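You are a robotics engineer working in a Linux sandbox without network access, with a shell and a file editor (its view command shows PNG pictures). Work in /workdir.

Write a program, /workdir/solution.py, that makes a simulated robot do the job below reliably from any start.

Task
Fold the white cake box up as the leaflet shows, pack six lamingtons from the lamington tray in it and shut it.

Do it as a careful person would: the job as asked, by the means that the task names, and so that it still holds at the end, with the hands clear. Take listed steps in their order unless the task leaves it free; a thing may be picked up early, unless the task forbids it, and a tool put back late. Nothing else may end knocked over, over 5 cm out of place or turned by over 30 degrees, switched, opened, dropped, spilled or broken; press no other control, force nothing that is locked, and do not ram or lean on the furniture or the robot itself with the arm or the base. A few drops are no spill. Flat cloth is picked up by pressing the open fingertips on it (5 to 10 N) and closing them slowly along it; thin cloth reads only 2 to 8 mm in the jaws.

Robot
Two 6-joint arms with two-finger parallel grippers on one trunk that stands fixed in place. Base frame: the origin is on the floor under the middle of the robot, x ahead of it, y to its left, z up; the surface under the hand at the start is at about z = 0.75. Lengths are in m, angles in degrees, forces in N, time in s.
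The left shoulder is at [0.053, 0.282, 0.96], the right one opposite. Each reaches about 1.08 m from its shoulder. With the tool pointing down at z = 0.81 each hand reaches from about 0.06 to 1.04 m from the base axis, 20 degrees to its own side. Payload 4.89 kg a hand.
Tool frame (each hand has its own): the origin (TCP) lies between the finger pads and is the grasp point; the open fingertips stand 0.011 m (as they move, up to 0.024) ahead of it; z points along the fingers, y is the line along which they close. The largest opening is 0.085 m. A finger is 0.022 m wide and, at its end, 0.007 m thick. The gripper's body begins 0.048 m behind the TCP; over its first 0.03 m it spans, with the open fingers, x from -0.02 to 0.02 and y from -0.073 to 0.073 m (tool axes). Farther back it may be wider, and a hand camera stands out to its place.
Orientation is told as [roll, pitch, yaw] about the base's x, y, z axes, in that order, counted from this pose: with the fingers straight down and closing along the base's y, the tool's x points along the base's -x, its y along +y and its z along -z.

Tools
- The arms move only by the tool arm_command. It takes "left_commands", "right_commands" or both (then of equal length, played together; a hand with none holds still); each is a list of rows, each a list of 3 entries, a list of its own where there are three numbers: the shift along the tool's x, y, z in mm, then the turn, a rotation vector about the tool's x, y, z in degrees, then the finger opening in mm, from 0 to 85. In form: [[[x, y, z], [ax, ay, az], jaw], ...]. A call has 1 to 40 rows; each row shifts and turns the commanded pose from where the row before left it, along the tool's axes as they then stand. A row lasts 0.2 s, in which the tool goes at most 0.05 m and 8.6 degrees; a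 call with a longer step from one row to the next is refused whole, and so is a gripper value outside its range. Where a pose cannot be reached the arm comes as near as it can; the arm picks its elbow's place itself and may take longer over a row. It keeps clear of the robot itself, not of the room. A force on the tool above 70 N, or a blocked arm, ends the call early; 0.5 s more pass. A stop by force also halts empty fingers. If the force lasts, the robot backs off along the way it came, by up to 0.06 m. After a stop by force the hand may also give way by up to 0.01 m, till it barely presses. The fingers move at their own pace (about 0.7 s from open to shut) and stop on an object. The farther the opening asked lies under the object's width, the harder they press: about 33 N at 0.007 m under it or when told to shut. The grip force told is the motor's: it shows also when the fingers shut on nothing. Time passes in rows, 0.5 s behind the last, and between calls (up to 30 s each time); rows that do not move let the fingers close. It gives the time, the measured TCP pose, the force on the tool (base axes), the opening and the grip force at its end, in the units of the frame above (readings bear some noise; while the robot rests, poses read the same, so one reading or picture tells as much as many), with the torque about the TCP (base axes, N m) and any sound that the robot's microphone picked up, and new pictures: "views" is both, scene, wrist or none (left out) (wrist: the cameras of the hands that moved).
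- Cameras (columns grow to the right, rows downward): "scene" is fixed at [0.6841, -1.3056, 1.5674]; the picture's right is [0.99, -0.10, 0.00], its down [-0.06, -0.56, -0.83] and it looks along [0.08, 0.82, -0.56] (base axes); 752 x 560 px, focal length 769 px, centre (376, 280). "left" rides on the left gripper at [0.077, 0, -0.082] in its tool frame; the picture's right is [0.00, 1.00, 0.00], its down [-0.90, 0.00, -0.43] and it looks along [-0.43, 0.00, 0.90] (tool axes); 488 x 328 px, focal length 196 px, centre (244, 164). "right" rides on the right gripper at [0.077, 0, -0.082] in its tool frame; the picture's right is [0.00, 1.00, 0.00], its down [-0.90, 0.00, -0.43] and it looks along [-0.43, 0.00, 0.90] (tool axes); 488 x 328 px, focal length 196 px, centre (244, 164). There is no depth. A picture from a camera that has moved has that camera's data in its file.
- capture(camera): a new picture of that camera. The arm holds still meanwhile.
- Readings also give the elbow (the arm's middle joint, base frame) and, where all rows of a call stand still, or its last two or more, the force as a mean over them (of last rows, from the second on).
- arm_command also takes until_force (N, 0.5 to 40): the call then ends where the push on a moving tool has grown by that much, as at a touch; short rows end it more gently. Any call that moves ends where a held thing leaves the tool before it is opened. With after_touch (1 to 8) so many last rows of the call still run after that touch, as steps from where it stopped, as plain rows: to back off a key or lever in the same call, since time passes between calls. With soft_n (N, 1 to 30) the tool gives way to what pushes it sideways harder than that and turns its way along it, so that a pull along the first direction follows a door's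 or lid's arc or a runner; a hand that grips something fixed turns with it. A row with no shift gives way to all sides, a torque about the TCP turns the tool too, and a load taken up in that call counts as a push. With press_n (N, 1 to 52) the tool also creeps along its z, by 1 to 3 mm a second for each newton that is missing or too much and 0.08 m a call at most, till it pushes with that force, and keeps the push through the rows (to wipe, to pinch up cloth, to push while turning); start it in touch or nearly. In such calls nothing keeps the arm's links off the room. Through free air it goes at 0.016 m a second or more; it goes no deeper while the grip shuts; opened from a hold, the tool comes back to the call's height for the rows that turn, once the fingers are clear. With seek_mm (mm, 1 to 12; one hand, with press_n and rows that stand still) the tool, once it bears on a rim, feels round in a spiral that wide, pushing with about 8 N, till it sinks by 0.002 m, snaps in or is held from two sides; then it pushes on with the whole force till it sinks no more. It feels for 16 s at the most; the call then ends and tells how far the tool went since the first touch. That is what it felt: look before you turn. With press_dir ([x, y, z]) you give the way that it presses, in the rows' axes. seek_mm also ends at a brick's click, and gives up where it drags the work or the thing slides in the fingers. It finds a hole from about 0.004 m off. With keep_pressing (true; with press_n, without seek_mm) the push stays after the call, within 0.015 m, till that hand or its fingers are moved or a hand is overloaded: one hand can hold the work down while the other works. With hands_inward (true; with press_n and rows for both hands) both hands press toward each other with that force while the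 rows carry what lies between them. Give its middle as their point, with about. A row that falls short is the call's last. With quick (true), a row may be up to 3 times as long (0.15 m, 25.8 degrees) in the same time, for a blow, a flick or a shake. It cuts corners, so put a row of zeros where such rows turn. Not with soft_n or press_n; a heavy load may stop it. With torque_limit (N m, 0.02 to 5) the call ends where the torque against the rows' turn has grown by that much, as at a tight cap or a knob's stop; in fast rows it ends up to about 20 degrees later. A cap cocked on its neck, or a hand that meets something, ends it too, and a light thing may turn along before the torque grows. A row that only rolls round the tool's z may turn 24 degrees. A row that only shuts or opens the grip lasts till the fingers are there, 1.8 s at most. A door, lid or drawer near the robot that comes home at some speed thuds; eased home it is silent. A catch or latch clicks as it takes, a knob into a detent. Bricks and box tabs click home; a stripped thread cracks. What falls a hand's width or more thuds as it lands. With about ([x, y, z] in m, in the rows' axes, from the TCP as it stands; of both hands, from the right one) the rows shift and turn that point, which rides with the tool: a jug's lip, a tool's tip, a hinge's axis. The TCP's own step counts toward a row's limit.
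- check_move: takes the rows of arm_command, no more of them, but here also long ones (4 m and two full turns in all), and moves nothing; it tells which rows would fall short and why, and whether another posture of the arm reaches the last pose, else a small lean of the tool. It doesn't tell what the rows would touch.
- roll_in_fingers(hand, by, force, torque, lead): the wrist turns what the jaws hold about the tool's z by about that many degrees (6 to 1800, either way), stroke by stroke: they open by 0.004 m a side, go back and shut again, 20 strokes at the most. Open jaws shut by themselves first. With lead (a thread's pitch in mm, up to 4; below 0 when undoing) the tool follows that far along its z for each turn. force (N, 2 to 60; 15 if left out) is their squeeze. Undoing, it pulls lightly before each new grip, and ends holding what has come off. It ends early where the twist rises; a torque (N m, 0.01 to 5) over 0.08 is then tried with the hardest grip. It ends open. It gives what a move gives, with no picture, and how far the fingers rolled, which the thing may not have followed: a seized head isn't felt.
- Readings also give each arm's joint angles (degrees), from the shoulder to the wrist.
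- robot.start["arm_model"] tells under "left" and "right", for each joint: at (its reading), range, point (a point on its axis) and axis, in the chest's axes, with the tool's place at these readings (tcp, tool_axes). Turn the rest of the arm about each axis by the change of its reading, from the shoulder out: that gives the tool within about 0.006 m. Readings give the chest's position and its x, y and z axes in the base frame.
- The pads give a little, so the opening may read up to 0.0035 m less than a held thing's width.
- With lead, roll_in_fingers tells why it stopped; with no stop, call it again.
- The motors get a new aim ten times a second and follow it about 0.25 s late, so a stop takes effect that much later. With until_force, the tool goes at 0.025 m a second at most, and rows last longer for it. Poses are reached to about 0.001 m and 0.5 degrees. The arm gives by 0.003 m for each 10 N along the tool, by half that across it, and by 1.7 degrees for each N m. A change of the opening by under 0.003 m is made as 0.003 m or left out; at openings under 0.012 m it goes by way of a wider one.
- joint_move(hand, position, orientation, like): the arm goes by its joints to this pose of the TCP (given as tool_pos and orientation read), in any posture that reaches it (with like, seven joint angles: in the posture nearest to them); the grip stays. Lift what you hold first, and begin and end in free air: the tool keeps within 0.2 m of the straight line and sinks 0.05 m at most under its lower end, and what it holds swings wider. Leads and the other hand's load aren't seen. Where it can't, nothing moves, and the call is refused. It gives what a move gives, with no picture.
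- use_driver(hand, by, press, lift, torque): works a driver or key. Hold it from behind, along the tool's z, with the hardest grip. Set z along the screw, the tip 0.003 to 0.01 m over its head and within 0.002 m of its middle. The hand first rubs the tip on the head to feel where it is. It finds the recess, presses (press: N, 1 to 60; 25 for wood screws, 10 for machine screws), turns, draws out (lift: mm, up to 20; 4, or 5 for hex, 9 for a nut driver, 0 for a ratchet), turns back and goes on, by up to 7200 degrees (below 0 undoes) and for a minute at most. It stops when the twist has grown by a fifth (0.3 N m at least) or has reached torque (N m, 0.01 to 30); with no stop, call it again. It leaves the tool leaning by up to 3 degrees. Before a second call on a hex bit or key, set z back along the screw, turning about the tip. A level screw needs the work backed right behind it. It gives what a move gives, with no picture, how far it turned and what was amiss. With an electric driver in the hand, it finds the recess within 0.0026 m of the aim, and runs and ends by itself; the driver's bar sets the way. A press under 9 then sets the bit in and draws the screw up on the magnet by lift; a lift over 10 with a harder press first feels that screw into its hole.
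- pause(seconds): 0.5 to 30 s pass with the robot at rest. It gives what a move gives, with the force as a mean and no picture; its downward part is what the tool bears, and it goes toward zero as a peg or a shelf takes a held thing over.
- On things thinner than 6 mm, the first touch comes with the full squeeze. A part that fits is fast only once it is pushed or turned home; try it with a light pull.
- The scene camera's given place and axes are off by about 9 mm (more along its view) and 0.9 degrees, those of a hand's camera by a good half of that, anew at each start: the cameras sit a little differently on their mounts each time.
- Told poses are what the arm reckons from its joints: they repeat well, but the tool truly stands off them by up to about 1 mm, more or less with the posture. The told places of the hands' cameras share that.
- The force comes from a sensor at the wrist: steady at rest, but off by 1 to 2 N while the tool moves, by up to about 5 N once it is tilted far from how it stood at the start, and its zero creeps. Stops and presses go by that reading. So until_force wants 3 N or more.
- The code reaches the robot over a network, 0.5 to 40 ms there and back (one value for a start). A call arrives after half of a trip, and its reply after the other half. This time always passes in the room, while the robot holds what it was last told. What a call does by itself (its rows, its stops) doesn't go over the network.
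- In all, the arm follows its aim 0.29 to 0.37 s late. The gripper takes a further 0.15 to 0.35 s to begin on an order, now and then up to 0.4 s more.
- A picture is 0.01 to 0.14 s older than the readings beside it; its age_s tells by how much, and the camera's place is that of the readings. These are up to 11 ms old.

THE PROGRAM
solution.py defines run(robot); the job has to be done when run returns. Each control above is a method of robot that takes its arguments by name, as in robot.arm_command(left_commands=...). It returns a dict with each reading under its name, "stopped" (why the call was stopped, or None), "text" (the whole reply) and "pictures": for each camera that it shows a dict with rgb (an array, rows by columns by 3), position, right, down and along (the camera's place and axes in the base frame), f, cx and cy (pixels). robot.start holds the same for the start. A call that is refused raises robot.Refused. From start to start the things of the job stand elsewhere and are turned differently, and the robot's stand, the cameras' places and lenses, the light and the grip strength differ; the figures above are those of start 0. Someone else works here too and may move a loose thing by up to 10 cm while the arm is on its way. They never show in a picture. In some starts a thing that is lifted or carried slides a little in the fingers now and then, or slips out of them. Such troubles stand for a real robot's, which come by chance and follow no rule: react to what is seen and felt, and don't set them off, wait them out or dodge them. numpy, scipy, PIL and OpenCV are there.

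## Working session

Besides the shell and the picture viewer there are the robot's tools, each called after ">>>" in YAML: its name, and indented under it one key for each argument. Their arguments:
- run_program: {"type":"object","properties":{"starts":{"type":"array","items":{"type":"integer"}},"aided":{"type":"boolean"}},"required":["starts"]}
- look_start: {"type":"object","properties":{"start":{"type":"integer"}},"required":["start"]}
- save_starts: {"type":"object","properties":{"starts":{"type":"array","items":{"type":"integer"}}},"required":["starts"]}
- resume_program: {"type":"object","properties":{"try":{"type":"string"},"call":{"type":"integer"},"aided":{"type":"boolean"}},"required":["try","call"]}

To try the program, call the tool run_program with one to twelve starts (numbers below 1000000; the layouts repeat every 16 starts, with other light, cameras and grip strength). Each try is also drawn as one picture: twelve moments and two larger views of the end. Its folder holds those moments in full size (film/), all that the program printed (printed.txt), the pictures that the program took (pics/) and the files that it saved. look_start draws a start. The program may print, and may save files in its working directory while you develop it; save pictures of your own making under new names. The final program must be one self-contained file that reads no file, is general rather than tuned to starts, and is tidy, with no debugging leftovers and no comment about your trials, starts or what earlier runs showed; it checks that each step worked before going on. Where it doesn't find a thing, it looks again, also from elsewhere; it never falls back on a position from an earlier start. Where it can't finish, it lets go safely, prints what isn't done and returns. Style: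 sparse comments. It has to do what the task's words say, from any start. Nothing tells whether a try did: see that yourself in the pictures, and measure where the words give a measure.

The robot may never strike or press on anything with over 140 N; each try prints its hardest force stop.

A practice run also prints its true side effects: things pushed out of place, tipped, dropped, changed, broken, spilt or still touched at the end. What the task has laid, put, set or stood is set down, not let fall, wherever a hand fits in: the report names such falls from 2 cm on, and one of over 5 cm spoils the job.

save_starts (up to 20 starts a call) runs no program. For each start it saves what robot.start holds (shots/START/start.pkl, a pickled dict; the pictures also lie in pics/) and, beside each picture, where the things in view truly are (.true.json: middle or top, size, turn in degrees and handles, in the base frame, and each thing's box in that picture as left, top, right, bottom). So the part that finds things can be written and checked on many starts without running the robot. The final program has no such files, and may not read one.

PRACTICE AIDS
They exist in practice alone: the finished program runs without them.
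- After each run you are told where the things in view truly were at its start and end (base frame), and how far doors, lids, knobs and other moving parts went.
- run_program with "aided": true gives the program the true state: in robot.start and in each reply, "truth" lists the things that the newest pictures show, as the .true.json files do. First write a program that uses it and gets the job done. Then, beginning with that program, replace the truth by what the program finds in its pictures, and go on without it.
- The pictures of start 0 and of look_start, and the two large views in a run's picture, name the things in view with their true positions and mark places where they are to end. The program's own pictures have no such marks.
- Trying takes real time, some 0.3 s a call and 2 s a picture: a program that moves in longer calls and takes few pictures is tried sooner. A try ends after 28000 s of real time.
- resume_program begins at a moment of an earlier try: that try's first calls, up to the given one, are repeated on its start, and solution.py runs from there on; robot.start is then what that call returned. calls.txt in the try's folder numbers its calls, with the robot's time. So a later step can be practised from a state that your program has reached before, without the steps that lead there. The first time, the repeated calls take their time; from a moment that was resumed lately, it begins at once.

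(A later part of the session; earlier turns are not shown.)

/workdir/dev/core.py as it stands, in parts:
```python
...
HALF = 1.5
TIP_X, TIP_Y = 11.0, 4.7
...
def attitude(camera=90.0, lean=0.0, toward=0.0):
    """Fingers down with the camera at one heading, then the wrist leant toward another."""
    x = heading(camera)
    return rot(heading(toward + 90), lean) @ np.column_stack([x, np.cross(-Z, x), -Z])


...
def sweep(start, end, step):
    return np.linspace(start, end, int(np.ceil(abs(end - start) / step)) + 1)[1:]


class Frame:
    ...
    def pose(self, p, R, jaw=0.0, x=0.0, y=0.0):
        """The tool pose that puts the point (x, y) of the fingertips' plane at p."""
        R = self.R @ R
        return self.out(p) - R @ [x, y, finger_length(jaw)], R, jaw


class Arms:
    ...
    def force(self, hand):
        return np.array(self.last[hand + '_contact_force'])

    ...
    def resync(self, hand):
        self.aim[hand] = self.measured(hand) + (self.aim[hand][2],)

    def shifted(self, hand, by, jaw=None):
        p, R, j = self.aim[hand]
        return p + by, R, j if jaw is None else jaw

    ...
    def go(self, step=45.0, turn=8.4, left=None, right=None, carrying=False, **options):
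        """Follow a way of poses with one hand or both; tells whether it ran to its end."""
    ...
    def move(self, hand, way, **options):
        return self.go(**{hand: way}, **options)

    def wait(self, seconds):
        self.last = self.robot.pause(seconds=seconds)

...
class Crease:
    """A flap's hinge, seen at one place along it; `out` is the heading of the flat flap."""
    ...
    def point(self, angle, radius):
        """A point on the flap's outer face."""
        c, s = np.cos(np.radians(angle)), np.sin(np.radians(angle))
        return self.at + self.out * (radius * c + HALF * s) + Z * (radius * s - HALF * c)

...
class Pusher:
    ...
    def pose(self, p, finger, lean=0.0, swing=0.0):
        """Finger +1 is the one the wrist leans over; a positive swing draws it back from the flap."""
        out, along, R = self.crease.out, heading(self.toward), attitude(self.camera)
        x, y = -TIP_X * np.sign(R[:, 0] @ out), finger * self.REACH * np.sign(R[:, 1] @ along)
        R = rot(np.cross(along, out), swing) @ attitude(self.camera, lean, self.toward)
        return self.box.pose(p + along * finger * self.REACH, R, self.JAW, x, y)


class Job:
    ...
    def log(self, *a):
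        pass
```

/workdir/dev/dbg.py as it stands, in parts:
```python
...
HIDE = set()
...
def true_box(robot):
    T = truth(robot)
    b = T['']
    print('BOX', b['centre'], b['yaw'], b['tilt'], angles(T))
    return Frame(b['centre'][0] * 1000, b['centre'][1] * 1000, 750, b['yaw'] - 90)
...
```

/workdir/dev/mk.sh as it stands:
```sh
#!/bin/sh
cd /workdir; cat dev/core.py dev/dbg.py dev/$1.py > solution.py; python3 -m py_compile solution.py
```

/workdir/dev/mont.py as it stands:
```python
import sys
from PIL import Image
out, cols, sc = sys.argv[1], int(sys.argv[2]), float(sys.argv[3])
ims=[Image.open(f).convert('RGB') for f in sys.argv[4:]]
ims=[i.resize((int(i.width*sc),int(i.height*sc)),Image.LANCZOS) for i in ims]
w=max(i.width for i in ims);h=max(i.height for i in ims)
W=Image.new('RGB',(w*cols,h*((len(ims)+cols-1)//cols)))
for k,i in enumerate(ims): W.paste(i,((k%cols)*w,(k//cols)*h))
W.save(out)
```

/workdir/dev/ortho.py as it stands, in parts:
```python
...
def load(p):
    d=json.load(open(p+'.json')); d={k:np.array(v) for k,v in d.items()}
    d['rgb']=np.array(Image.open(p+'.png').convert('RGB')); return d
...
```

>>> resume_program:
  try: "029_start11"
  call: 348
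  aided: true

```text
start 11: the program ran to its end; ended at 371 s after 107 calls; force stops 0; side effects: cake box lid is still touched; picture: runs/036_start11/film.png
truly, at the start (base frame, m): white cake box middle [0.712, -0.152, 0.751], turned -173.0 degrees; lamington middle [0.648, 0.213, 0.769], turned -121.0 degrees; white cake box inside top [0.712, -0.154, 0.753], turned -173.0 degrees; lamington middle [0.681, 0.281, 0.769], turned -113.0 degrees; lamington middle [0.818, 0.215, 0.769], turned -110.0 degrees; lamington middle [0.749, 0.248, 0.769], turned -118.0 degrees; lamington middle [0.785, 0.147, 0.769], turned -119.0 degrees; lamington middle [0.716, 0.18, 0.769], turned -112.0 degrees; white cake box right side middle [0.588, -0.167, 0.751], turned to 0.0 degrees (shut 90.0, open 0.0); white cake box right back ear middle [0.6, -0.266, 0.751], turned to 0.0 degrees (shut 90.0, open 0.0); white cake box right front ear middle [0.577, -0.067, 0.751], turned to -0.0 degrees (shut 90.0, open 0.0); white cake box back wall middle [0.723, -0.253, 0.751], turned to -0.0 degrees (shut 90.0, open 0.0); white cake box front wall middle [0.7, -0.051, 0.751], turned to -0.0 degrees (shut 90.0, open 0.0); white cake box right lid wing middle [0.623, -0.365, 0.751], turned to 0.0 degrees (shut 90.0, open 0.0); white cake box wall top middle [0.697, -0.021, 0.751], turned to -0.0 degrees (shut 90.0, open 0.0); white cake box inner wall middle [0.693, 0.01, 0.751], turned to -0.0 degrees (shut 90.0, open 0.0)
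truly, at the end (base frame, m): white cake box middle [0.718, -0.081, 0.752], turned -179.0 degrees; lamington middle [0.648, 0.213, 0.769], turned -121.0 degrees; lamington middle [0.818, 0.215, 0.769], turned -110.0 degrees; lamington middle [0.785, 0.147, 0.769], turned -119.0 degrees; white cake box lid flap middle [0.718, -0.035, 0.899], turned to 30.9 degrees (shut 90.0, open 0.0); white cake box lid middle [0.719, -0.11, 0.851], turned to 57.9 degrees (shut 90.0, open 0.0); white cake box right lid wing middle [0.629, -0.096, 0.837], turned to 97.1 degrees (shut 90.0, open 0.0); white cake box wall top middle [0.717, -0.01, 0.806], turned to 94.3 degrees (shut 90.0, open 0.0); white cake box left lid wing middle [0.808, -0.093, 0.837], turned to 96.8 degrees (shut 90.0, open 0.0); white cake box front wall middle [0.717, -0.007, 0.779], turned to 89.5 degrees (shut 90.0, open 0.0); white cake box right side middle [0.622, -0.083, 0.779], turned to 89.8 degrees (shut 90.0, open 0.0); white cake box back wall middle [0.72, -0.159, 0.779], turned to 81.9 degrees (shut 90.0, open 0.0); white cake box left side middle [0.815, -0.079, 0.779], turned to 89.7 degrees (shut 90.0, open 0.0); white cake box right back ear middle [0.653, -0.154, 0.779], turned to 89.1 degrees (shut 90.0, open 0.0); white cake box left back ear middle [0.787, -0.151, 0.779], turned to 89.1 degrees (shut 90.0, open 0.0); lamington tray middle [0.733, 0.214, 0.756], turned -116.0 degrees
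truly, parts that move: white cake box right side turns from 90 (shut) to 0 (open) degrees: 0 at the start, 0 to 89.8 on the way, 89.8 at the end; white cake box right back ear turns from 90 (shut) to 0 (open) degrees: 0 at the start, 0 to 90 on the way, 89.1 at the end; white cake box right front ear turns from 90 (shut) to 0 (open) degrees: -0 at the start, -0 to -0 on the way, -0 at the end; white cake box back wall turns from 90 (shut) to 0 (open) degrees: -0 at the start, -0 to 90.5 on the way, 81.9 at the end; white cake box front wall turns from 90 (shut) to 0 (open) degrees: -0 at the start, -0 to 90.1 on the way, 89.5 at the end; white cake box right lid wing turns from 90 (shut) to 0 (open) degrees: 0 at the start, 0 to 97.3 on the way, 97.1 at the end; white cake box wall top turns from 90 (shut) to 0 (open) degrees: -0 at the start, -0 to 94.5 on the way, 94.3 at the end; white cake box inner wall turns from 90 (shut) to 0 (open) degrees: -0 at the start, -0 to 95.5 on the way, 84.9 at the end
OX [0.718, -0.075, 0.752] -180.0 0 rbe=85.9 rlw=97.2
290s load r [-326.4    0.8    0.7] F[-9.3 -0.7  0.8] j19.6
290s load r [-326.4    0.9    0.6] F[-11.5  -0.6   0.9] j19.6
296s folded r [-269.7   -1.    39.3] F[-2.8  0.9  3.1] j19.6
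297s held r [-269.6   -1.    39.2] F[-2.9  0.8  2.5] j19.6 lf=106.3 rbe=85.9 rlw=97.2
299s rest r [-318.8   -0.6   36.1] F[-0.1 -0.5  0. ] j20.0 lf=56.4 rbe=85.9 rlw=97.2
MISS left [ -1.1  -0.1 -20.2] [-0.1 -0.5  0.6]
311s under r [-284.9    0.6   11.2] F[-3.8 -2.2 -1.3] j20.0 lf=62.6 rbe=85.9 rlw=97.2
312s up r [-274.1    0.3   62.2] F[-2.6 -1.6 -2.3] j20.0 bw=8.6 l=7.2 lf=64.6 rbe=85.9 rlw=97.2
314s up r [-202.8    0.2  161.7] F[-2.2 -0.6 -0.8] j20.0 bw=37.1 l=13.8 lf=67.6 rbe=85.9 rlw=97.2
317s up r [-66.9   1.  199.7] F[-1.6  0.6  1.2] j19.6 bw=77.5 l=12.9 lf=74.1 rbe=88.8 rlw=97.2
319s rest r [-289.    -0.   121.5] F[-0.8 -1.7 -1.3] j20.0 bw=25.7 lf=56.6 rbe=86.3 rlw=97.2
MISS left [ -0.4   3.2 -13.9] [-0.3 -0.2  0.3]
BOX [0.717, -0.074, 0.751] -180.0 0 bw=25.7 lf=56.6 rbe=86.3
337s chain r [-93.4   1.  179.9] F[-1.2 -0.8 -0.2] j20.0 bw=81.8 l=8.1 lf=56.5 rbe=89.1 rlw=97.2
340s lid l [77.3 -0.6 55.8] F[ 1.2  2.5 15. ] r [ -6.3   1.4 125.6] F[-2.1 -1.5  0.5] j20.0 bw=90.4 l=46.2 lf=56.5 rbe=90.0 rlw=97.1
344s lid l [120.7  -0.1 119.3] F[0.  0.5 1. ] r [ 9.9  1.7 99.9] F[-1.3 -1.2  0.6] j20.0 bw=90.4 l=60.1 lf=56.5 rbe=90.0 rlw=97.1
347s flap l [63.5 -0.2 93.9] F[-0.1  0.5  1.9] r [ 9.9  1.7 99.9] F[-1.  -1.4 -0.4] j20.0 bw=90.3 l=68.2 lf=60.4 rbe=89.9 rlw=97.1
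348s lid 158 l [66.6  0.5 84.9] F[-0.3  0.8  1.7] r [12.9  1.6 94.1] F[-1.3 -1.4 -0.2] j20.0 bw=90.4 l=70.8 lf=60.3 rlw=97.1
349s lid 161 l [68.9  0.6 77.8] F[0.  0.1 2. ] r [14.6  1.8 90.4] F[-0.7 -1.7 -0.5] j20.0 bw=90.4 l=73.1 lf=60.3 rlw=97.1
350s lid 164 l [70.8  0.4 71. ] F[0.2 0.3 2.3] r [15.6  1.5 86.5] F[-1.1 -1.3 -0.6] j20.0 bw=90.4 l=75.3 lf=60.1 rlw=97.1
353s away r [15.3  1.5 86.2] F[-1.5 -1.4  0.6] j20.0 bw=90.4 l=75.3 lf=57.0 rlw=97.1
354s lid 170 r [18.2  1.4 77.6] F[-1.3 -0.8  0.2] j20.0 bw=90.4 l=80.5 lf=57.0 rlw=97.1
355s lid 175 r [19.1  1.7 71.2] F[-1.3  0.1  2.4] j20.0 bw=90.4 l=84.3 lf=46.3 rlw=97.1
356s lid 180 r [19.7  1.4 67.3] F[-2.7 -0.9  8.2] j20.0 bw=90.5 l=86.5 lf=27.9 rlw=97.1
357s lid 183 r [19.9  1.3 64.9] F[-2.8 -0.4 12.6] j20.0 bw=90.4 l=87.8 lf=10.4 rlw=97.1
360s free r [ 20.9   1.4 148.6] F[-0.8 -1.3 -1.5] j20.0 bw=81.9 l=57.9 lf=30.9 rbe=89.1 rlw=97.1
BOX [0.718, -0.081, 0.752] -179.0 0 bw=81.9 l=57.9 lf=30.9 rbe=89.1 rlw=97.1
```

```bash
cd /workdir && awk '$2>332 && $2<342' runs/036_start11/calls.txt | tr '\n' ';'; cat > dev/x8.py <<'E'
def run(robot):
    HIDE.update(['lfe','rfe','fw','lbe','ls','iw','wt','llw','rs','rbe','rlw'])
    a = Arms(robot)
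    j = Job(a, true_box(robot))
    lid = Crease(-74, 0, 180, 139.5)
    lid.at = lid.at + 55 * Z
    def L(t):
        R, n = attitude(180, np.interp(t, [90, 130], [12, 25]), 180), (lid.point(t, 0) - lid.at) / HALF
        return j.box.pose(lid.point(t, np.interp(t, [90, 135], [124, 72])) + n * TIP_X * abs(n @ R[:, 0]), R, 20)
    a.move('right', [L(t) for t in sweep(90, 144, 6)])
    j.log('lid', None, True)
    a.move('left', [a.shifted('left', j.box.R @ [45, 0, 25])])
    a.resync('left')
    G = lambda u, z: j.box.pose([u, 0, z], attitude(0, 10, 0), 20, -TIP_X)
    a.move('left', [G(115, 95)])
    a.move('right', [L(t) for t in sweep(144, 150, 4)])
    j.log('lid', None, True)
    for u, z in ((88, 92), (76, 80), (66, 72), (57, 68)):
        a.move('left', [G(u, z)], step=6.0)
        j.log('flap', None, True)
    true_box(robot)
    for t, u in ((155, 58), (160, 60), (165, 63)):
        a.go(left=[G(u, 66)], right=[L(t)], step=2.5)
        j.log(f'lid {t}', None, True)
    a.move('left', [G(85, 75)], step=10.0)
    a.move('left', [a.shifted('left', j.box.R @ [60, 0, 40])])
    j.log('away', 'right', True)
    for t in (170, 175, 180, 184):
        a.move('right', [L(t)], step=4.0)
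        j.log(f'lid {t}', 'right', True)
    a.move('right', [a.shifted('right', Z * 90)], step=8.0)
    j.log('free', 'right', True)
    a.wait(10)
    true_box(a.robot)
E
dev/mk.sh x8
```

```text
396 334.8 s arm_command;397 337.4 s arm_command;398 337.5 s capture;399 337.5 s capture;400 337.5 s capture;401 339.8 s arm_command;402 339.8 s capture;403 339.8 s capture;404 339.8 s capture;405 340.9 s arm_command;
```

>>> resume_program:
  try: "036_start11"
  call: 400
  aided: true

```text
start 11: the program ran to its end; ended at 375 s after 74 calls; force stops 0; side effects: cake box lid is still touched; picture: runs/037_start11/film.png
truly, at the start (base frame, m): white cake box middle [0.712, -0.152, 0.751], turned -173.0 degrees; lamington middle [0.648, 0.213, 0.769], turned -121.0 degrees; white cake box inside top [0.712, -0.154, 0.753], turned -173.0 degrees; lamington middle [0.681, 0.281, 0.769], turned -113.0 degrees; lamington middle [0.818, 0.215, 0.769], turned -110.0 degrees; lamington middle [0.749, 0.248, 0.769], turned -118.0 degrees; lamington middle [0.785, 0.147, 0.769], turned -119.0 degrees; lamington middle [0.716, 0.18, 0.769], turned -112.0 degrees; white cake box right side middle [0.588, -0.167, 0.751], turned to 0.0 degrees (shut 90.0, open 0.0); white cake box right back ear middle [0.6, -0.266, 0.751], turned to 0.0 degrees (shut 90.0, open 0.0); white cake box right front ear middle [0.577, -0.067, 0.751], turned to -0.0 degrees (shut 90.0, open 0.0); white cake box back wall middle [0.723, -0.253, 0.751], turned to -0.0 degrees (shut 90.0, open 0.0); white cake box front wall middle [0.7, -0.051, 0.751], turned to -0.0 degrees (shut 90.0, open 0.0); white cake box right lid wing middle [0.623, -0.365, 0.751], turned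 to 0.0 degrees (shut 90.0, open 0.0); white cake box wall top middle [0.697, -0.021, 0.751], turned to -0.0 degrees (shut 90.0, open 0.0); white cake box inner wall middle [0.693, 0.01, 0.751], turned to -0.0 degrees (shut 90.0, open 0.0)
truly, at the end (base frame, m): white cake box middle [0.717, -0.005, 0.752], turned 179.0 degrees; white cake box inside top [0.717, -0.007, 0.753], turned 179.0 degrees; lamington middle [0.818, 0.215, 0.769], turned -110.0 degrees; lamington middle [0.785, 0.147, 0.769], turned -119.0 degrees; lamington middle [0.716, 0.18, 0.769], turned -112.0 degrees; white cake box lid middle [0.716, -0.078, 0.865], turned to 47.4 degrees (shut 90.0, open 0.0); white cake box lid flap middle [0.717, -0.03, 0.932], turned to 62.7 degrees (shut 90.0, open 0.0); white cake box wall top middle [0.718, 0.066, 0.806], turned to 94.3 degrees (shut 90.0, open 0.0); white cake box front wall middle [0.718, 0.069, 0.779], turned to 89.5 degrees (shut 90.0, open 0.0); white cake box left lid wing middle [0.806, -0.058, 0.861], turned to 96.8 degrees (shut 90.0, open 0.0); white cake box right lid wing middle [0.627, -0.057, 0.861], turned to 97.1 degrees (shut 90.0, open 0.0); white cake box back wall middle [0.716, -0.091, 0.776], turned to 64.2 degrees (shut 90.0, open 0.0); white cake box left back ear middle [0.783, -0.078, 0.779], turned to 88.0 degrees (shut 90.0, open 0.0); white cake box right back ear middle [0.649, -0.076, 0.779], turned to 88.0 degrees (shut 90.0, open 0.0); white cake box left side middle [0.814, -0.006, 0.779], turned to 89.7 degrees (shut 90.0, open 0.0); white cake box right side middle [0.62, -0.004, 0.779], turned to 89.8 degrees (shut 90.0, open 0.0)
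truly, parts that move: white cake box right side turns from 90 (shut) to 0 (open) degrees: 0 at the start, 0 to 89.8 on the way, 89.8 at the end; white cake box right back ear turns from 90 (shut) to 0 (open) degrees: 0 at the start, 0 to 90 on the way, 88 at the end; white cake box right front ear turns from 90 (shut) to 0 (open) degrees: -0 at the start, -0 to -0 on the way, -0 at the end; white cake box back wall turns from 90 (shut) to 0 (open) degrees: -0 at the start, -0 to 90.5 on the way, 64.2 at the end; white cake box front wall turns from 90 (shut) to 0 (open) degrees: -0 at the start, -0 to 90 on the way, 89.5 at the end; white cake box right lid wing turns from 90 (shut) to 0 (open) degrees: 0 at the start, 0 to 97.3 on the way, 97.1 at the end; white cake box wall top turns from 90 (shut) to 0 (open) degrees: -0 at the start, -0 to 94.5 on the way, 94.3 at the end; white cake box inner wall turns from 90 (shut) to 0 (open) degrees: -0 at the start, -0 to 95.5 on the way, 85 at the end
BOX [0.718, -0.073, 0.751] -180.0 0 bw=81.8 l=8.1 lf=56.5
340s lid l [76.4  0.4 55.5] F[ 1.2  2.6 15.1] r [-18.3  -0.1 102.5] F[-1.5 -1.3  1.4] j20.0 bw=90.4 l=52.7 lf=56.5
343s lid l [126.5   0.2  92.9] F[ 0.1  0.1 -0.2] j20.0 r [-12.9  -0.8  95.3] F[-1.2 -1.4  1.6] j20.0 bw=90.4 l=56.9 lf=56.4
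345s flap l [99.2 -0.2 89.2] F[0.  0.2 0.1] j20.0 r [-13.2  -0.8  95. ] F[-1.1 -1.1  0.8] j20.0 bw=90.4 l=56.9 lf=56.4
346s flap l [87.7 -0.1 77.1] F[ 2.8 -1.5 -0.2] j20.0 r [-13.6  -0.6  95.7] F[-3.2  0.2  2.9] j20.0 bw=90.3 l=56.1 lf=78.1
348s flap l [78.  -0.3 69.7] F[ 2.9  0.1 -0.8] j20.0 r [-13.8  -0.6  96. ] F[-3.3  0.5  3.4] j20.0 bw=90.4 l=55.8 lf=93.6
349s flap l [69.4 -0.1 64.8] F[ 3.  -1.5 -0.5] j20.0 r [-13.6  -0.6  95.7] F[-2.9 -0.2  3. ] j20.0 bw=90.3 l=56.1 lf=105.3
BOX [0.718, -0.067, 0.751] -180.0 0 bw=90.3 l=56.1 lf=105.3
350s lid 155 l [70.1  0.5 62.2] F[ 2.8 -0.2 -1.8] j20.0 r [-10.3  -0.6  91.1] F[-3.8 -1.9  5.2] j20.0 bw=90.4 l=60.0 lf=109.4
351s lid 160 l [71.7  0.6 62.7] F[ 2.4 -0.  -1.5] j20.0 r [-7.9 -0.9 86.2] F[-3.  -2.1  5.2] j20.0 bw=90.4 l=64.2 lf=111.4
353s lid 165 l [74.7  0.4 63.4] F[ 1.9 -0.  -0.4] j20.0 r [-6.2 -0.9 80.7] F[-2.5 -2.4  4.5] j20.0 bw=90.2 l=70.3 lf=108.2
355s away r [-6.1 -0.8 80.2] F[-2.6 -0.7  3.9] j20.0 bw=89.8 l=71.2 lf=96.3
MISS right [ 0.8 -1.6  6.8] [ 0.1 -3.9 13.9]
356s lid 170 r [-5.4 -0.9 80.1] F[-3.9 -0.1 13.9] j20.0 bw=90.2 l=70.9 lf=96.7
MISS right [ 1.2 -2.3 11.9] [-2.1 -7.7 24. ]
357s lid 175 r [-5.  -1.2 79.9] F[-7.7  2.1 24. ] j20.8 bw=90.5 l=70.6 lf=97.1
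MISS right [ 1.4 -3.2 16.7] [-4.4 -8.3 34.8]
358s lid 180 r [-5.2 -1.4 79.5] F[-8.3  4.4 34.8] j21.6 bw=90.5 l=70.6 lf=97.1
MISS right [ 1.3 -3.5 21.1] [-4.7 -8.6 43.2]
360s lid 184 r [-5.2 -1.3 79.5] F[-8.6  4.7 43.2] j21.6 bw=90.5 l=70.6 lf=97.1
STOP stopped in row 6 (right hand): the held thing left the tool; the commanded pose is now the measured one
364s free r [ -1.6   0.3 148.6] F[-1.2 -1.4 -0.8] j19.2 bw=64.2 l=47.4 lf=62.8
BOX [0.717, -0.005, 0.752] 179.0 0 bw=64.2 l=47.4 lf=62.7
```

```bash
cd /workdir && python3 - <<'E'
s=open('dev/x8.py').read()
s=s.replace("""    a.move('left', [a.shifted('left', j.box.R @ [45, 0, 25])])
    a.resync('left')
""","""    a.move('left', [a.shifted('left', Z * 14)], step=7.0)
    a.resync('left')
    a.move('left', [a.shifted('left', j.box.R @ [45, 0, 10])])
""")
s=s.replace("((155, 58), (160, 60), (165, 63))","((155, 58), (160, 59), (165, 61), (170, 63))")
s=s.replace("for t in (170, 175, 180, 184):","for t in (175, 180, 184, 186):")
s=s.replace("""        j.log(f'lid {t}', 'right', True)
""","""        j.log(f'lid {t}', 'right', True)
        if a.force('right')[2] > 14: break
""")
s=s.replace("a.wait(10)","a.wait(25)")
open('dev/x8.py','w').write(s)
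E
dev/mk.sh x8
```

```text
(no output)
```

>>> resume_program:
  try: "036_start11"
  call: 400
  aided: true

```text
start 11: the program crashed; ended at 392 s after 78 calls; force stops 0; side effects: none; picture: runs/038_start11/film.png
truly, at the start (base frame, m): white cake box middle [0.712, -0.152, 0.751], turned -173.0 degrees; lamington middle [0.648, 0.213, 0.769], turned -121.0 degrees; white cake box inside top [0.712, -0.154, 0.753], turned -173.0 degrees; lamington middle [0.681, 0.281, 0.769], turned -113.0 degrees; lamington middle [0.818, 0.215, 0.769], turned -110.0 degrees; lamington middle [0.749, 0.248, 0.769], turned -118.0 degrees; lamington middle [0.785, 0.147, 0.769], turned -119.0 degrees; lamington middle [0.716, 0.18, 0.769], turned -112.0 degrees; white cake box right side middle [0.588, -0.167, 0.751], turned to 0.0 degrees (shut 90.0, open 0.0); white cake box right back ear middle [0.6, -0.266, 0.751], turned to 0.0 degrees (shut 90.0, open 0.0); white cake box right front ear middle [0.577, -0.067, 0.751], turned to -0.0 degrees (shut 90.0, open 0.0); white cake box back wall middle [0.723, -0.253, 0.751], turned to -0.0 degrees (shut 90.0, open 0.0); white cake box front wall middle [0.7, -0.051, 0.751], turned to -0.0 degrees (shut 90.0, open 0.0); white cake box right lid wing middle [0.623, -0.365, 0.751], turned to 0.0 degrees (shut 90.0, open 0.0); white cake box wall top middle [0.697, -0.021, 0.751], turned to -0.0 degrees (shut 90.0, open 0.0); white cake box inner wall middle [0.693, 0.01, 0.751], turned to -0.0 degrees (shut 90.0, open 0.0)
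truly, at the end (base frame, m): lamington middle [0.681, 0.281, 0.769], turned -113.0 degrees; lamington middle [0.818, 0.215, 0.769], turned -110.0 degrees; lamington middle [0.749, 0.248, 0.769], turned -118.0 degrees; lamington middle [0.785, 0.147, 0.769], turned -119.0 degrees; lamington middle [0.716, 0.18, 0.769], turned -112.0 degrees; white cake box lid middle [0.718, -0.074, 0.803], turned to 94.8 degrees (shut 90.0, open 0.0); white cake box wall top middle [0.718, 0.004, 0.806], turned to 94.2 degrees (shut 90.0, open 0.0); white cake box front wall middle [0.718, 0.008, 0.779], turned to 89.5 degrees (shut 90.0, open 0.0); white cake box inner wall middle [0.718, 0.001, 0.779], turned to 85.0 degrees (shut 90.0, open 0.0); white cake box back wall middle [0.718, -0.142, 0.779], turned to 87.9 degrees (shut 90.0, open 0.0); white cake box right lid wing middle [0.629, -0.072, 0.782], turned to 97.1 degrees (shut 90.0, open 0.0); white cake box left lid wing middle [0.808, -0.071, 0.782], turned to 96.8 degrees (shut 90.0, open 0.0); white cake box right side middle [0.621, -0.067, 0.779], turned to 89.8 degrees (shut 90.0, open 0.0); white cake box left side middle [0.815, -0.066, 0.779], turned to 89.7 degrees (shut 90.0, open 0.0); lamington tray middle [0.733, 0.214, 0.756], turned -116.0 degrees; leaflet middle [1.128, -0.044, 0.883], turned -74.0 degrees
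truly, parts that move: white cake box right side turns from 90 (shut) to 0 (open) degrees: 0 at the start, 0 to 89.8 on the way, 89.8 at the end; white cake box right back ear turns from 90 (shut) to 0 (open) degrees: 0 at the start, 0 to 90 on the way, 90 at the end; white cake box right front ear turns from 90 (shut) to 0 (open) degrees: -0 at the start, -0 to -0 on the way, -0 at the end; white cake box back wall turns from 90 (shut) to 0 (open) degrees: -0 at the start, -0 to 90.5 on the way, 87.9 at the end; white cake box front wall turns from 90 (shut) to 0 (open) degrees: -0 at the start, -0 to 90 on the way, 89.5 at the end; white cake box right lid wing turns from 90 (shut) to 0 (open) degrees: 0 at the start, 0 to 97.1 on the way, 97.1 at the end; white cake box wall top turns from 90 (shut) to 0 (open) degrees: -0 at the start, -0 to 94.3 on the way, 94.2 at the end; white cake box inner wall turns from 90 (shut) to 0 (open) degrees: -0 at the start, -0 to 85 on the way, 85 at the end
BOX [0.718, -0.073, 0.751] -180.0 0 bw=81.8 l=8.1 lf=56.5
340s lid l [76.2  0.2 55.5] F[ 1.2  2.6 15. ] r [-18.4  -0.2 101.9] F[-2.8 -0.8  0.5] j20.0 bw=90.5 l=52.9 lf=56.5
MISS left [-0.6 -0.6 -7.4] [0.4 0.7 0.3]
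345s lid l [125.8   0.4  94. ] F[ 0.2 -0.   0.3] j20.0 r [-13.2   0.2  95.4] F[-1.9 -1.9  1.5] j20.0 bw=90.4 l=57.4 lf=54.7
347s flap l [99.1 -0.2 90.4] F[ 0.6 -0.2  0. ] j20.0 r [-13.3   0.3  95.3] F[-1.4 -1.5  1.1] j20.0 bw=90.4 l=57.4 lf=54.7
348s flap l [87.9  0.4 78.2] F[ 3.2 -1.1 -0.7] j20.0 r [-14.4   0.1  96.6] F[-3.7  0.   3.2] j20.0 bw=90.3 l=56.5 lf=73.9
349s flap l [78.1  0.2 70.3] F[ 3.5 -1.3 -0.9] j20.0 r [-14.6   0.1  97. ] F[-4.3  0.1  4. ] j20.0 bw=90.3 l=56.1 lf=89.6
350s flap l [69.3  0.2 65.4] F[ 3.4 -1.3 -1.3] j20.0 r [-14.5   0.1  97.1] F[-4.5  0.2  3.7] j20.0 bw=90.4 l=56.0 lf=102.3
BOX [0.718, -0.07, 0.751] -180.0 0 bw=90.4 l=56.0 lf=102.3
352s lid 155 l [69.9  0.4 62.7] F[ 3.  -0.3 -2.1] j20.0 r [-10.3  -0.3  91.1] F[-2.8 -0.2  5.6] j20.0 bw=90.4 l=60.8 lf=107.9
353s lid 160 l [70.4  0.7 64. ] F[ 2.8 -0.2 -2.1] j20.0 r [-7.8 -0.7 86.6] F[-2.8  0.3  6. ] j20.0 bw=90.4 l=64.4 lf=111.3
354s lid 165 l [72.8  0.6 64. ] F[ 2.2 -0.3 -1.5] j20.0 r [-5.7 -0.5 81.5] F[-3.1 -1.8  5.1] j20.0 bw=90.3 l=69.9 lf=108.9
356s lid 170 l [75.3  0.7 63.9] F[ 2.8 -0.2 -1.8] j20.0 r [-4.9 -0.9 76.5] F[-3.   0.5  6.6] j20.0 bw=89.9 l=75.6 lf=105.8
359s away r [-3.9 -0.7 74.2] F[-1.8 -1.3  1.7] j20.0 bw=89.1 l=79.1 lf=96.5
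360s lid 175 r [-3.3  0.  68.9] F[-1.1 -1.5  2.5] j20.0 bw=88.4 l=84.9 lf=93.4
361s lid 180 r [-1.5 -0.1 63.3] F[-1.4 -1.3  1.7] j20.0 bw=88.8 l=90.3 lf=89.6
362s lid 184 r [-2.  -0.1 59.6] F[-1.4 -0.8  2.1] j20.0 bw=88.3 l=94.5 lf=85.4
363s lid 186 r [-1.7 -0.1 59.4] F[-1.4 -0.2  6.4] j20.0 bw=88.2 l=94.5
366s free r [ -1.2  -0.3 146.8] F[-1.2 -0.9 -0.9] j20.0 bw=87.9 l=94.8
Traceback (most recent call last):
  File "solution.py", line 418, in run
    true_box(a.robot)
    ~~~~~~~~^^^^^^^^^
  File "solution.py", line 329, in true_box
    b = T['']
        ~^^^^
KeyError: ''
```

View /workdir/runs/038_start11/film.png

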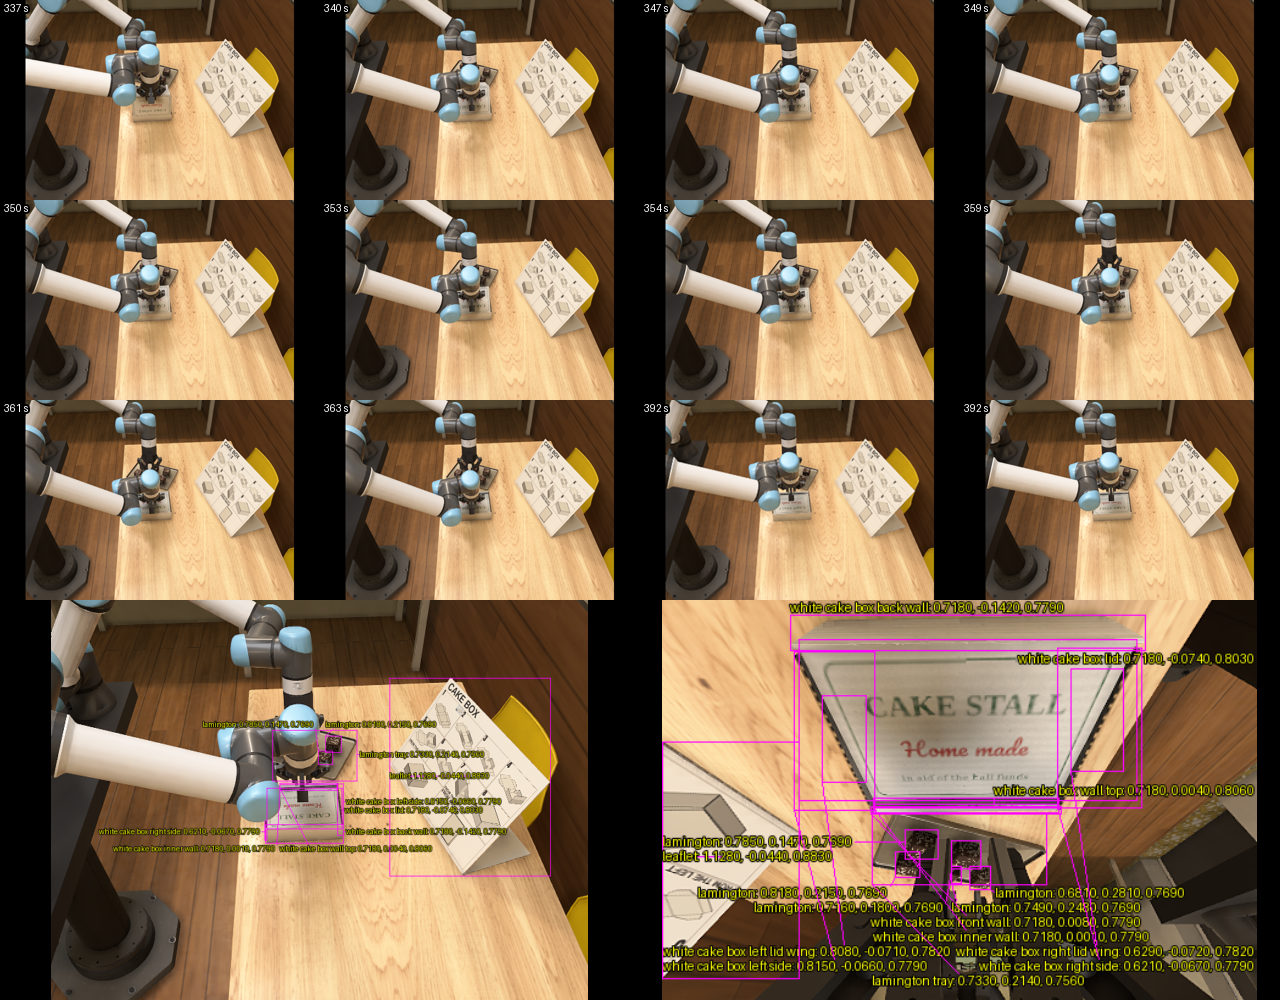

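```bash
cd /workdir && cp dev/x7.py dev/keep_raise.py && cp dev/x8.py dev/keep_shut.py
```

```text
(no output)
```

```bash
cd /workdir && cat > dev/lay.py <<'E'
import json,glob,numpy as np,pickle
def things(s):
    T={}
    C=[]
    for f in sorted(glob.glob(f'/workdir/shots/{s}/pics/*.true.json')):
        for t in json.load(open(f))['things']:
            if t['name']=='lamington':
                if t['centre'] not in [c['centre'] for c in C]: C.append(t)
            else: T[t['name']]=t
    return T,C
if __name__=='__main__':
  for s in range(16):
    T,C=things(s)
    b=T.get('white cake box'); tr=T.get('lamington tray'); lf=T.get('leaflet')
    st=pickle.load(open(f'/workdir/shots/{s}/start.pkl','rb'))
    o=f"{s:2d} box {b['centre'][0]:.3f} {b['centre'][1]:.3f} a={(b['yaw']-90)%360:.0f}"
    if tr:
        a=np.radians(tr['yaw']); R=np.array([[np.cos(a),-np.sin(a)],[np.sin(a),np.cos(a)]])
        P=np.array(tr['centre'][:2])+np.array([[sx*.095,sy*.135] for sx in(-1,1) for sy in(-1,1)])@R.T
        o+=f" | tray {tr['centre'][0]:.3f} {tr['centre'][1]:.3f} yaw {tr['yaw']%180:.0f} x {P[:,0].min():.2f}..{P[:,0].max():.2f} y {P[:,1].min():.3f}..{P[:,1].max():.3f}"
    else: o+=f" | cakes mean {np.mean([c['centre'] for c in C],0).round(3)} n={len(C)}"
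    if lf: o+=f" | leaf {lf['centre'][:2]} {lf['yaw']}"
    o+=f" | L {st['left_tool_pos']} R {st['right_tool_pos']} other {[k for k in T if not k.startswith(('white','lam','leaf'))]}"
    print(o)
E
python3 dev/lay.py; python3 dev/mont.py /tmp/m.png 4 0.5 $(for s in 0 1 2 3 4 5 6 7 8 9 10 11 12 13 14 15; do ls shots/$s/pics/*scene.png; done)
```

```text
 0 box 0.773 -0.330 a=54 | cakes mean [0.744 0.108 0.769] n=6 | L [0.568, 0.2608, 1.07] R [0.6611, -0.2844, 1.0269] other []
 1 box 0.702 -0.242 a=61 | cakes mean [0.732 0.167 0.769] n=6 | L [0.5905, 0.3042, 1.0195] R [0.6691, -0.301, 0.9915] other []
 2 box 0.761 -0.157 a=67 | cakes mean [0.766 0.222 0.769] n=6 | L [0.6287, 0.3523, 1.046] R [0.6031, -0.1234, 1.0058] other []
 3 box 0.738 -0.151 a=110 | tray 0.796 0.195 yaw 69 x 0.64..0.96 y 0.058..0.332 | L [0.6975, 0.3396, 1.0422] R [0.5825, -0.1106, 0.9817] other []
 4 box 0.719 -0.228 a=96 | cakes mean [0.759 0.109 0.769] n=6 | L [0.5096, 0.233, 1.0715] R [0.6753, -0.3046, 1.0783] other []
 5 box 0.721 -0.334 a=86 | tray 0.743 0.074 yaw 128 x 0.58..0.91 y -0.084..0.232 | L [0.6665, 0.2701, 1.0158] R [0.5434, -0.3002, 1.0494] other []
 6 box 0.753 -0.354 a=62 | cakes mean [0.714 0.016 0.769] n=6 | L [0.5406, 0.1473, 1.0843] R [0.677, -0.442, 0.9935] other []
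 7 box 0.809 -0.172 a=84 | cakes mean [0.812 0.156 0.769] n=6 | L [0.7031, 0.3891, 1.0066] R [0.6016, -0.1994, 0.9836] other []
 8 box 0.807 -0.034 a=118 | tray 0.801 0.324 yaw 176 x 0.70..0.91 y 0.183..0.465 | L [0.5258, 0.472, 0.9887] R [0.5465, -0.1237, 1.0643] other []
 9 box 0.819 -0.327 a=74 | cakes mean [0.812 0.056 0.769] n=6 | L [0.5436, 0.1372, 1.0626] R [0.6282, -0.4, 1.0438] other []
10 box 0.730 -0.254 a=85 | tray 0.788 0.166 yaw 37 x 0.63..0.95 y 0.001..0.331 | L [0.5291, 0.1853, 0.9945] R [0.6218, -0.2259, 1.0319] other []
11 box 0.712 -0.152 a=97 | cakes mean [0.733 0.214 0.769] n=6 | L [0.5019, 0.2479, 1.086] R [0.5669, -0.1804, 1.0498] other []
12 box 0.832 -0.184 a=103 | tray 0.770 0.162 yaw 100 x 0.62..0.92 y 0.045..0.279 | L [0.6577, 0.3828, 1.0669] R [0.5244, -0.1973, 1.0769] other []
13 box 0.707 -0.164 a=97 | tray 0.748 0.214 yaw 72 x 0.59..0.91 y 0.082..0.346 | L [0.6471, 0.3737, 1.0336] R [0.5303, -0.1822, 1.0334] other []
14 box 0.845 -0.093 a=69 | tray 0.772 0.273 yaw 24 x 0.63..0.91 y 0.111..0.435 | L [0.6619, 0.4407, 1.0877] R [0.5479, -0.1171, 1.0072] other []
15 box 0.810 -0.177 a=104 | tray 0.750 0.245 yaw 36 x 0.59..0.91 y 0.080..0.410 | L [0.5237, 0.3457, 1.016] R [0.5477, -0.1194, 1.0426] other []
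```

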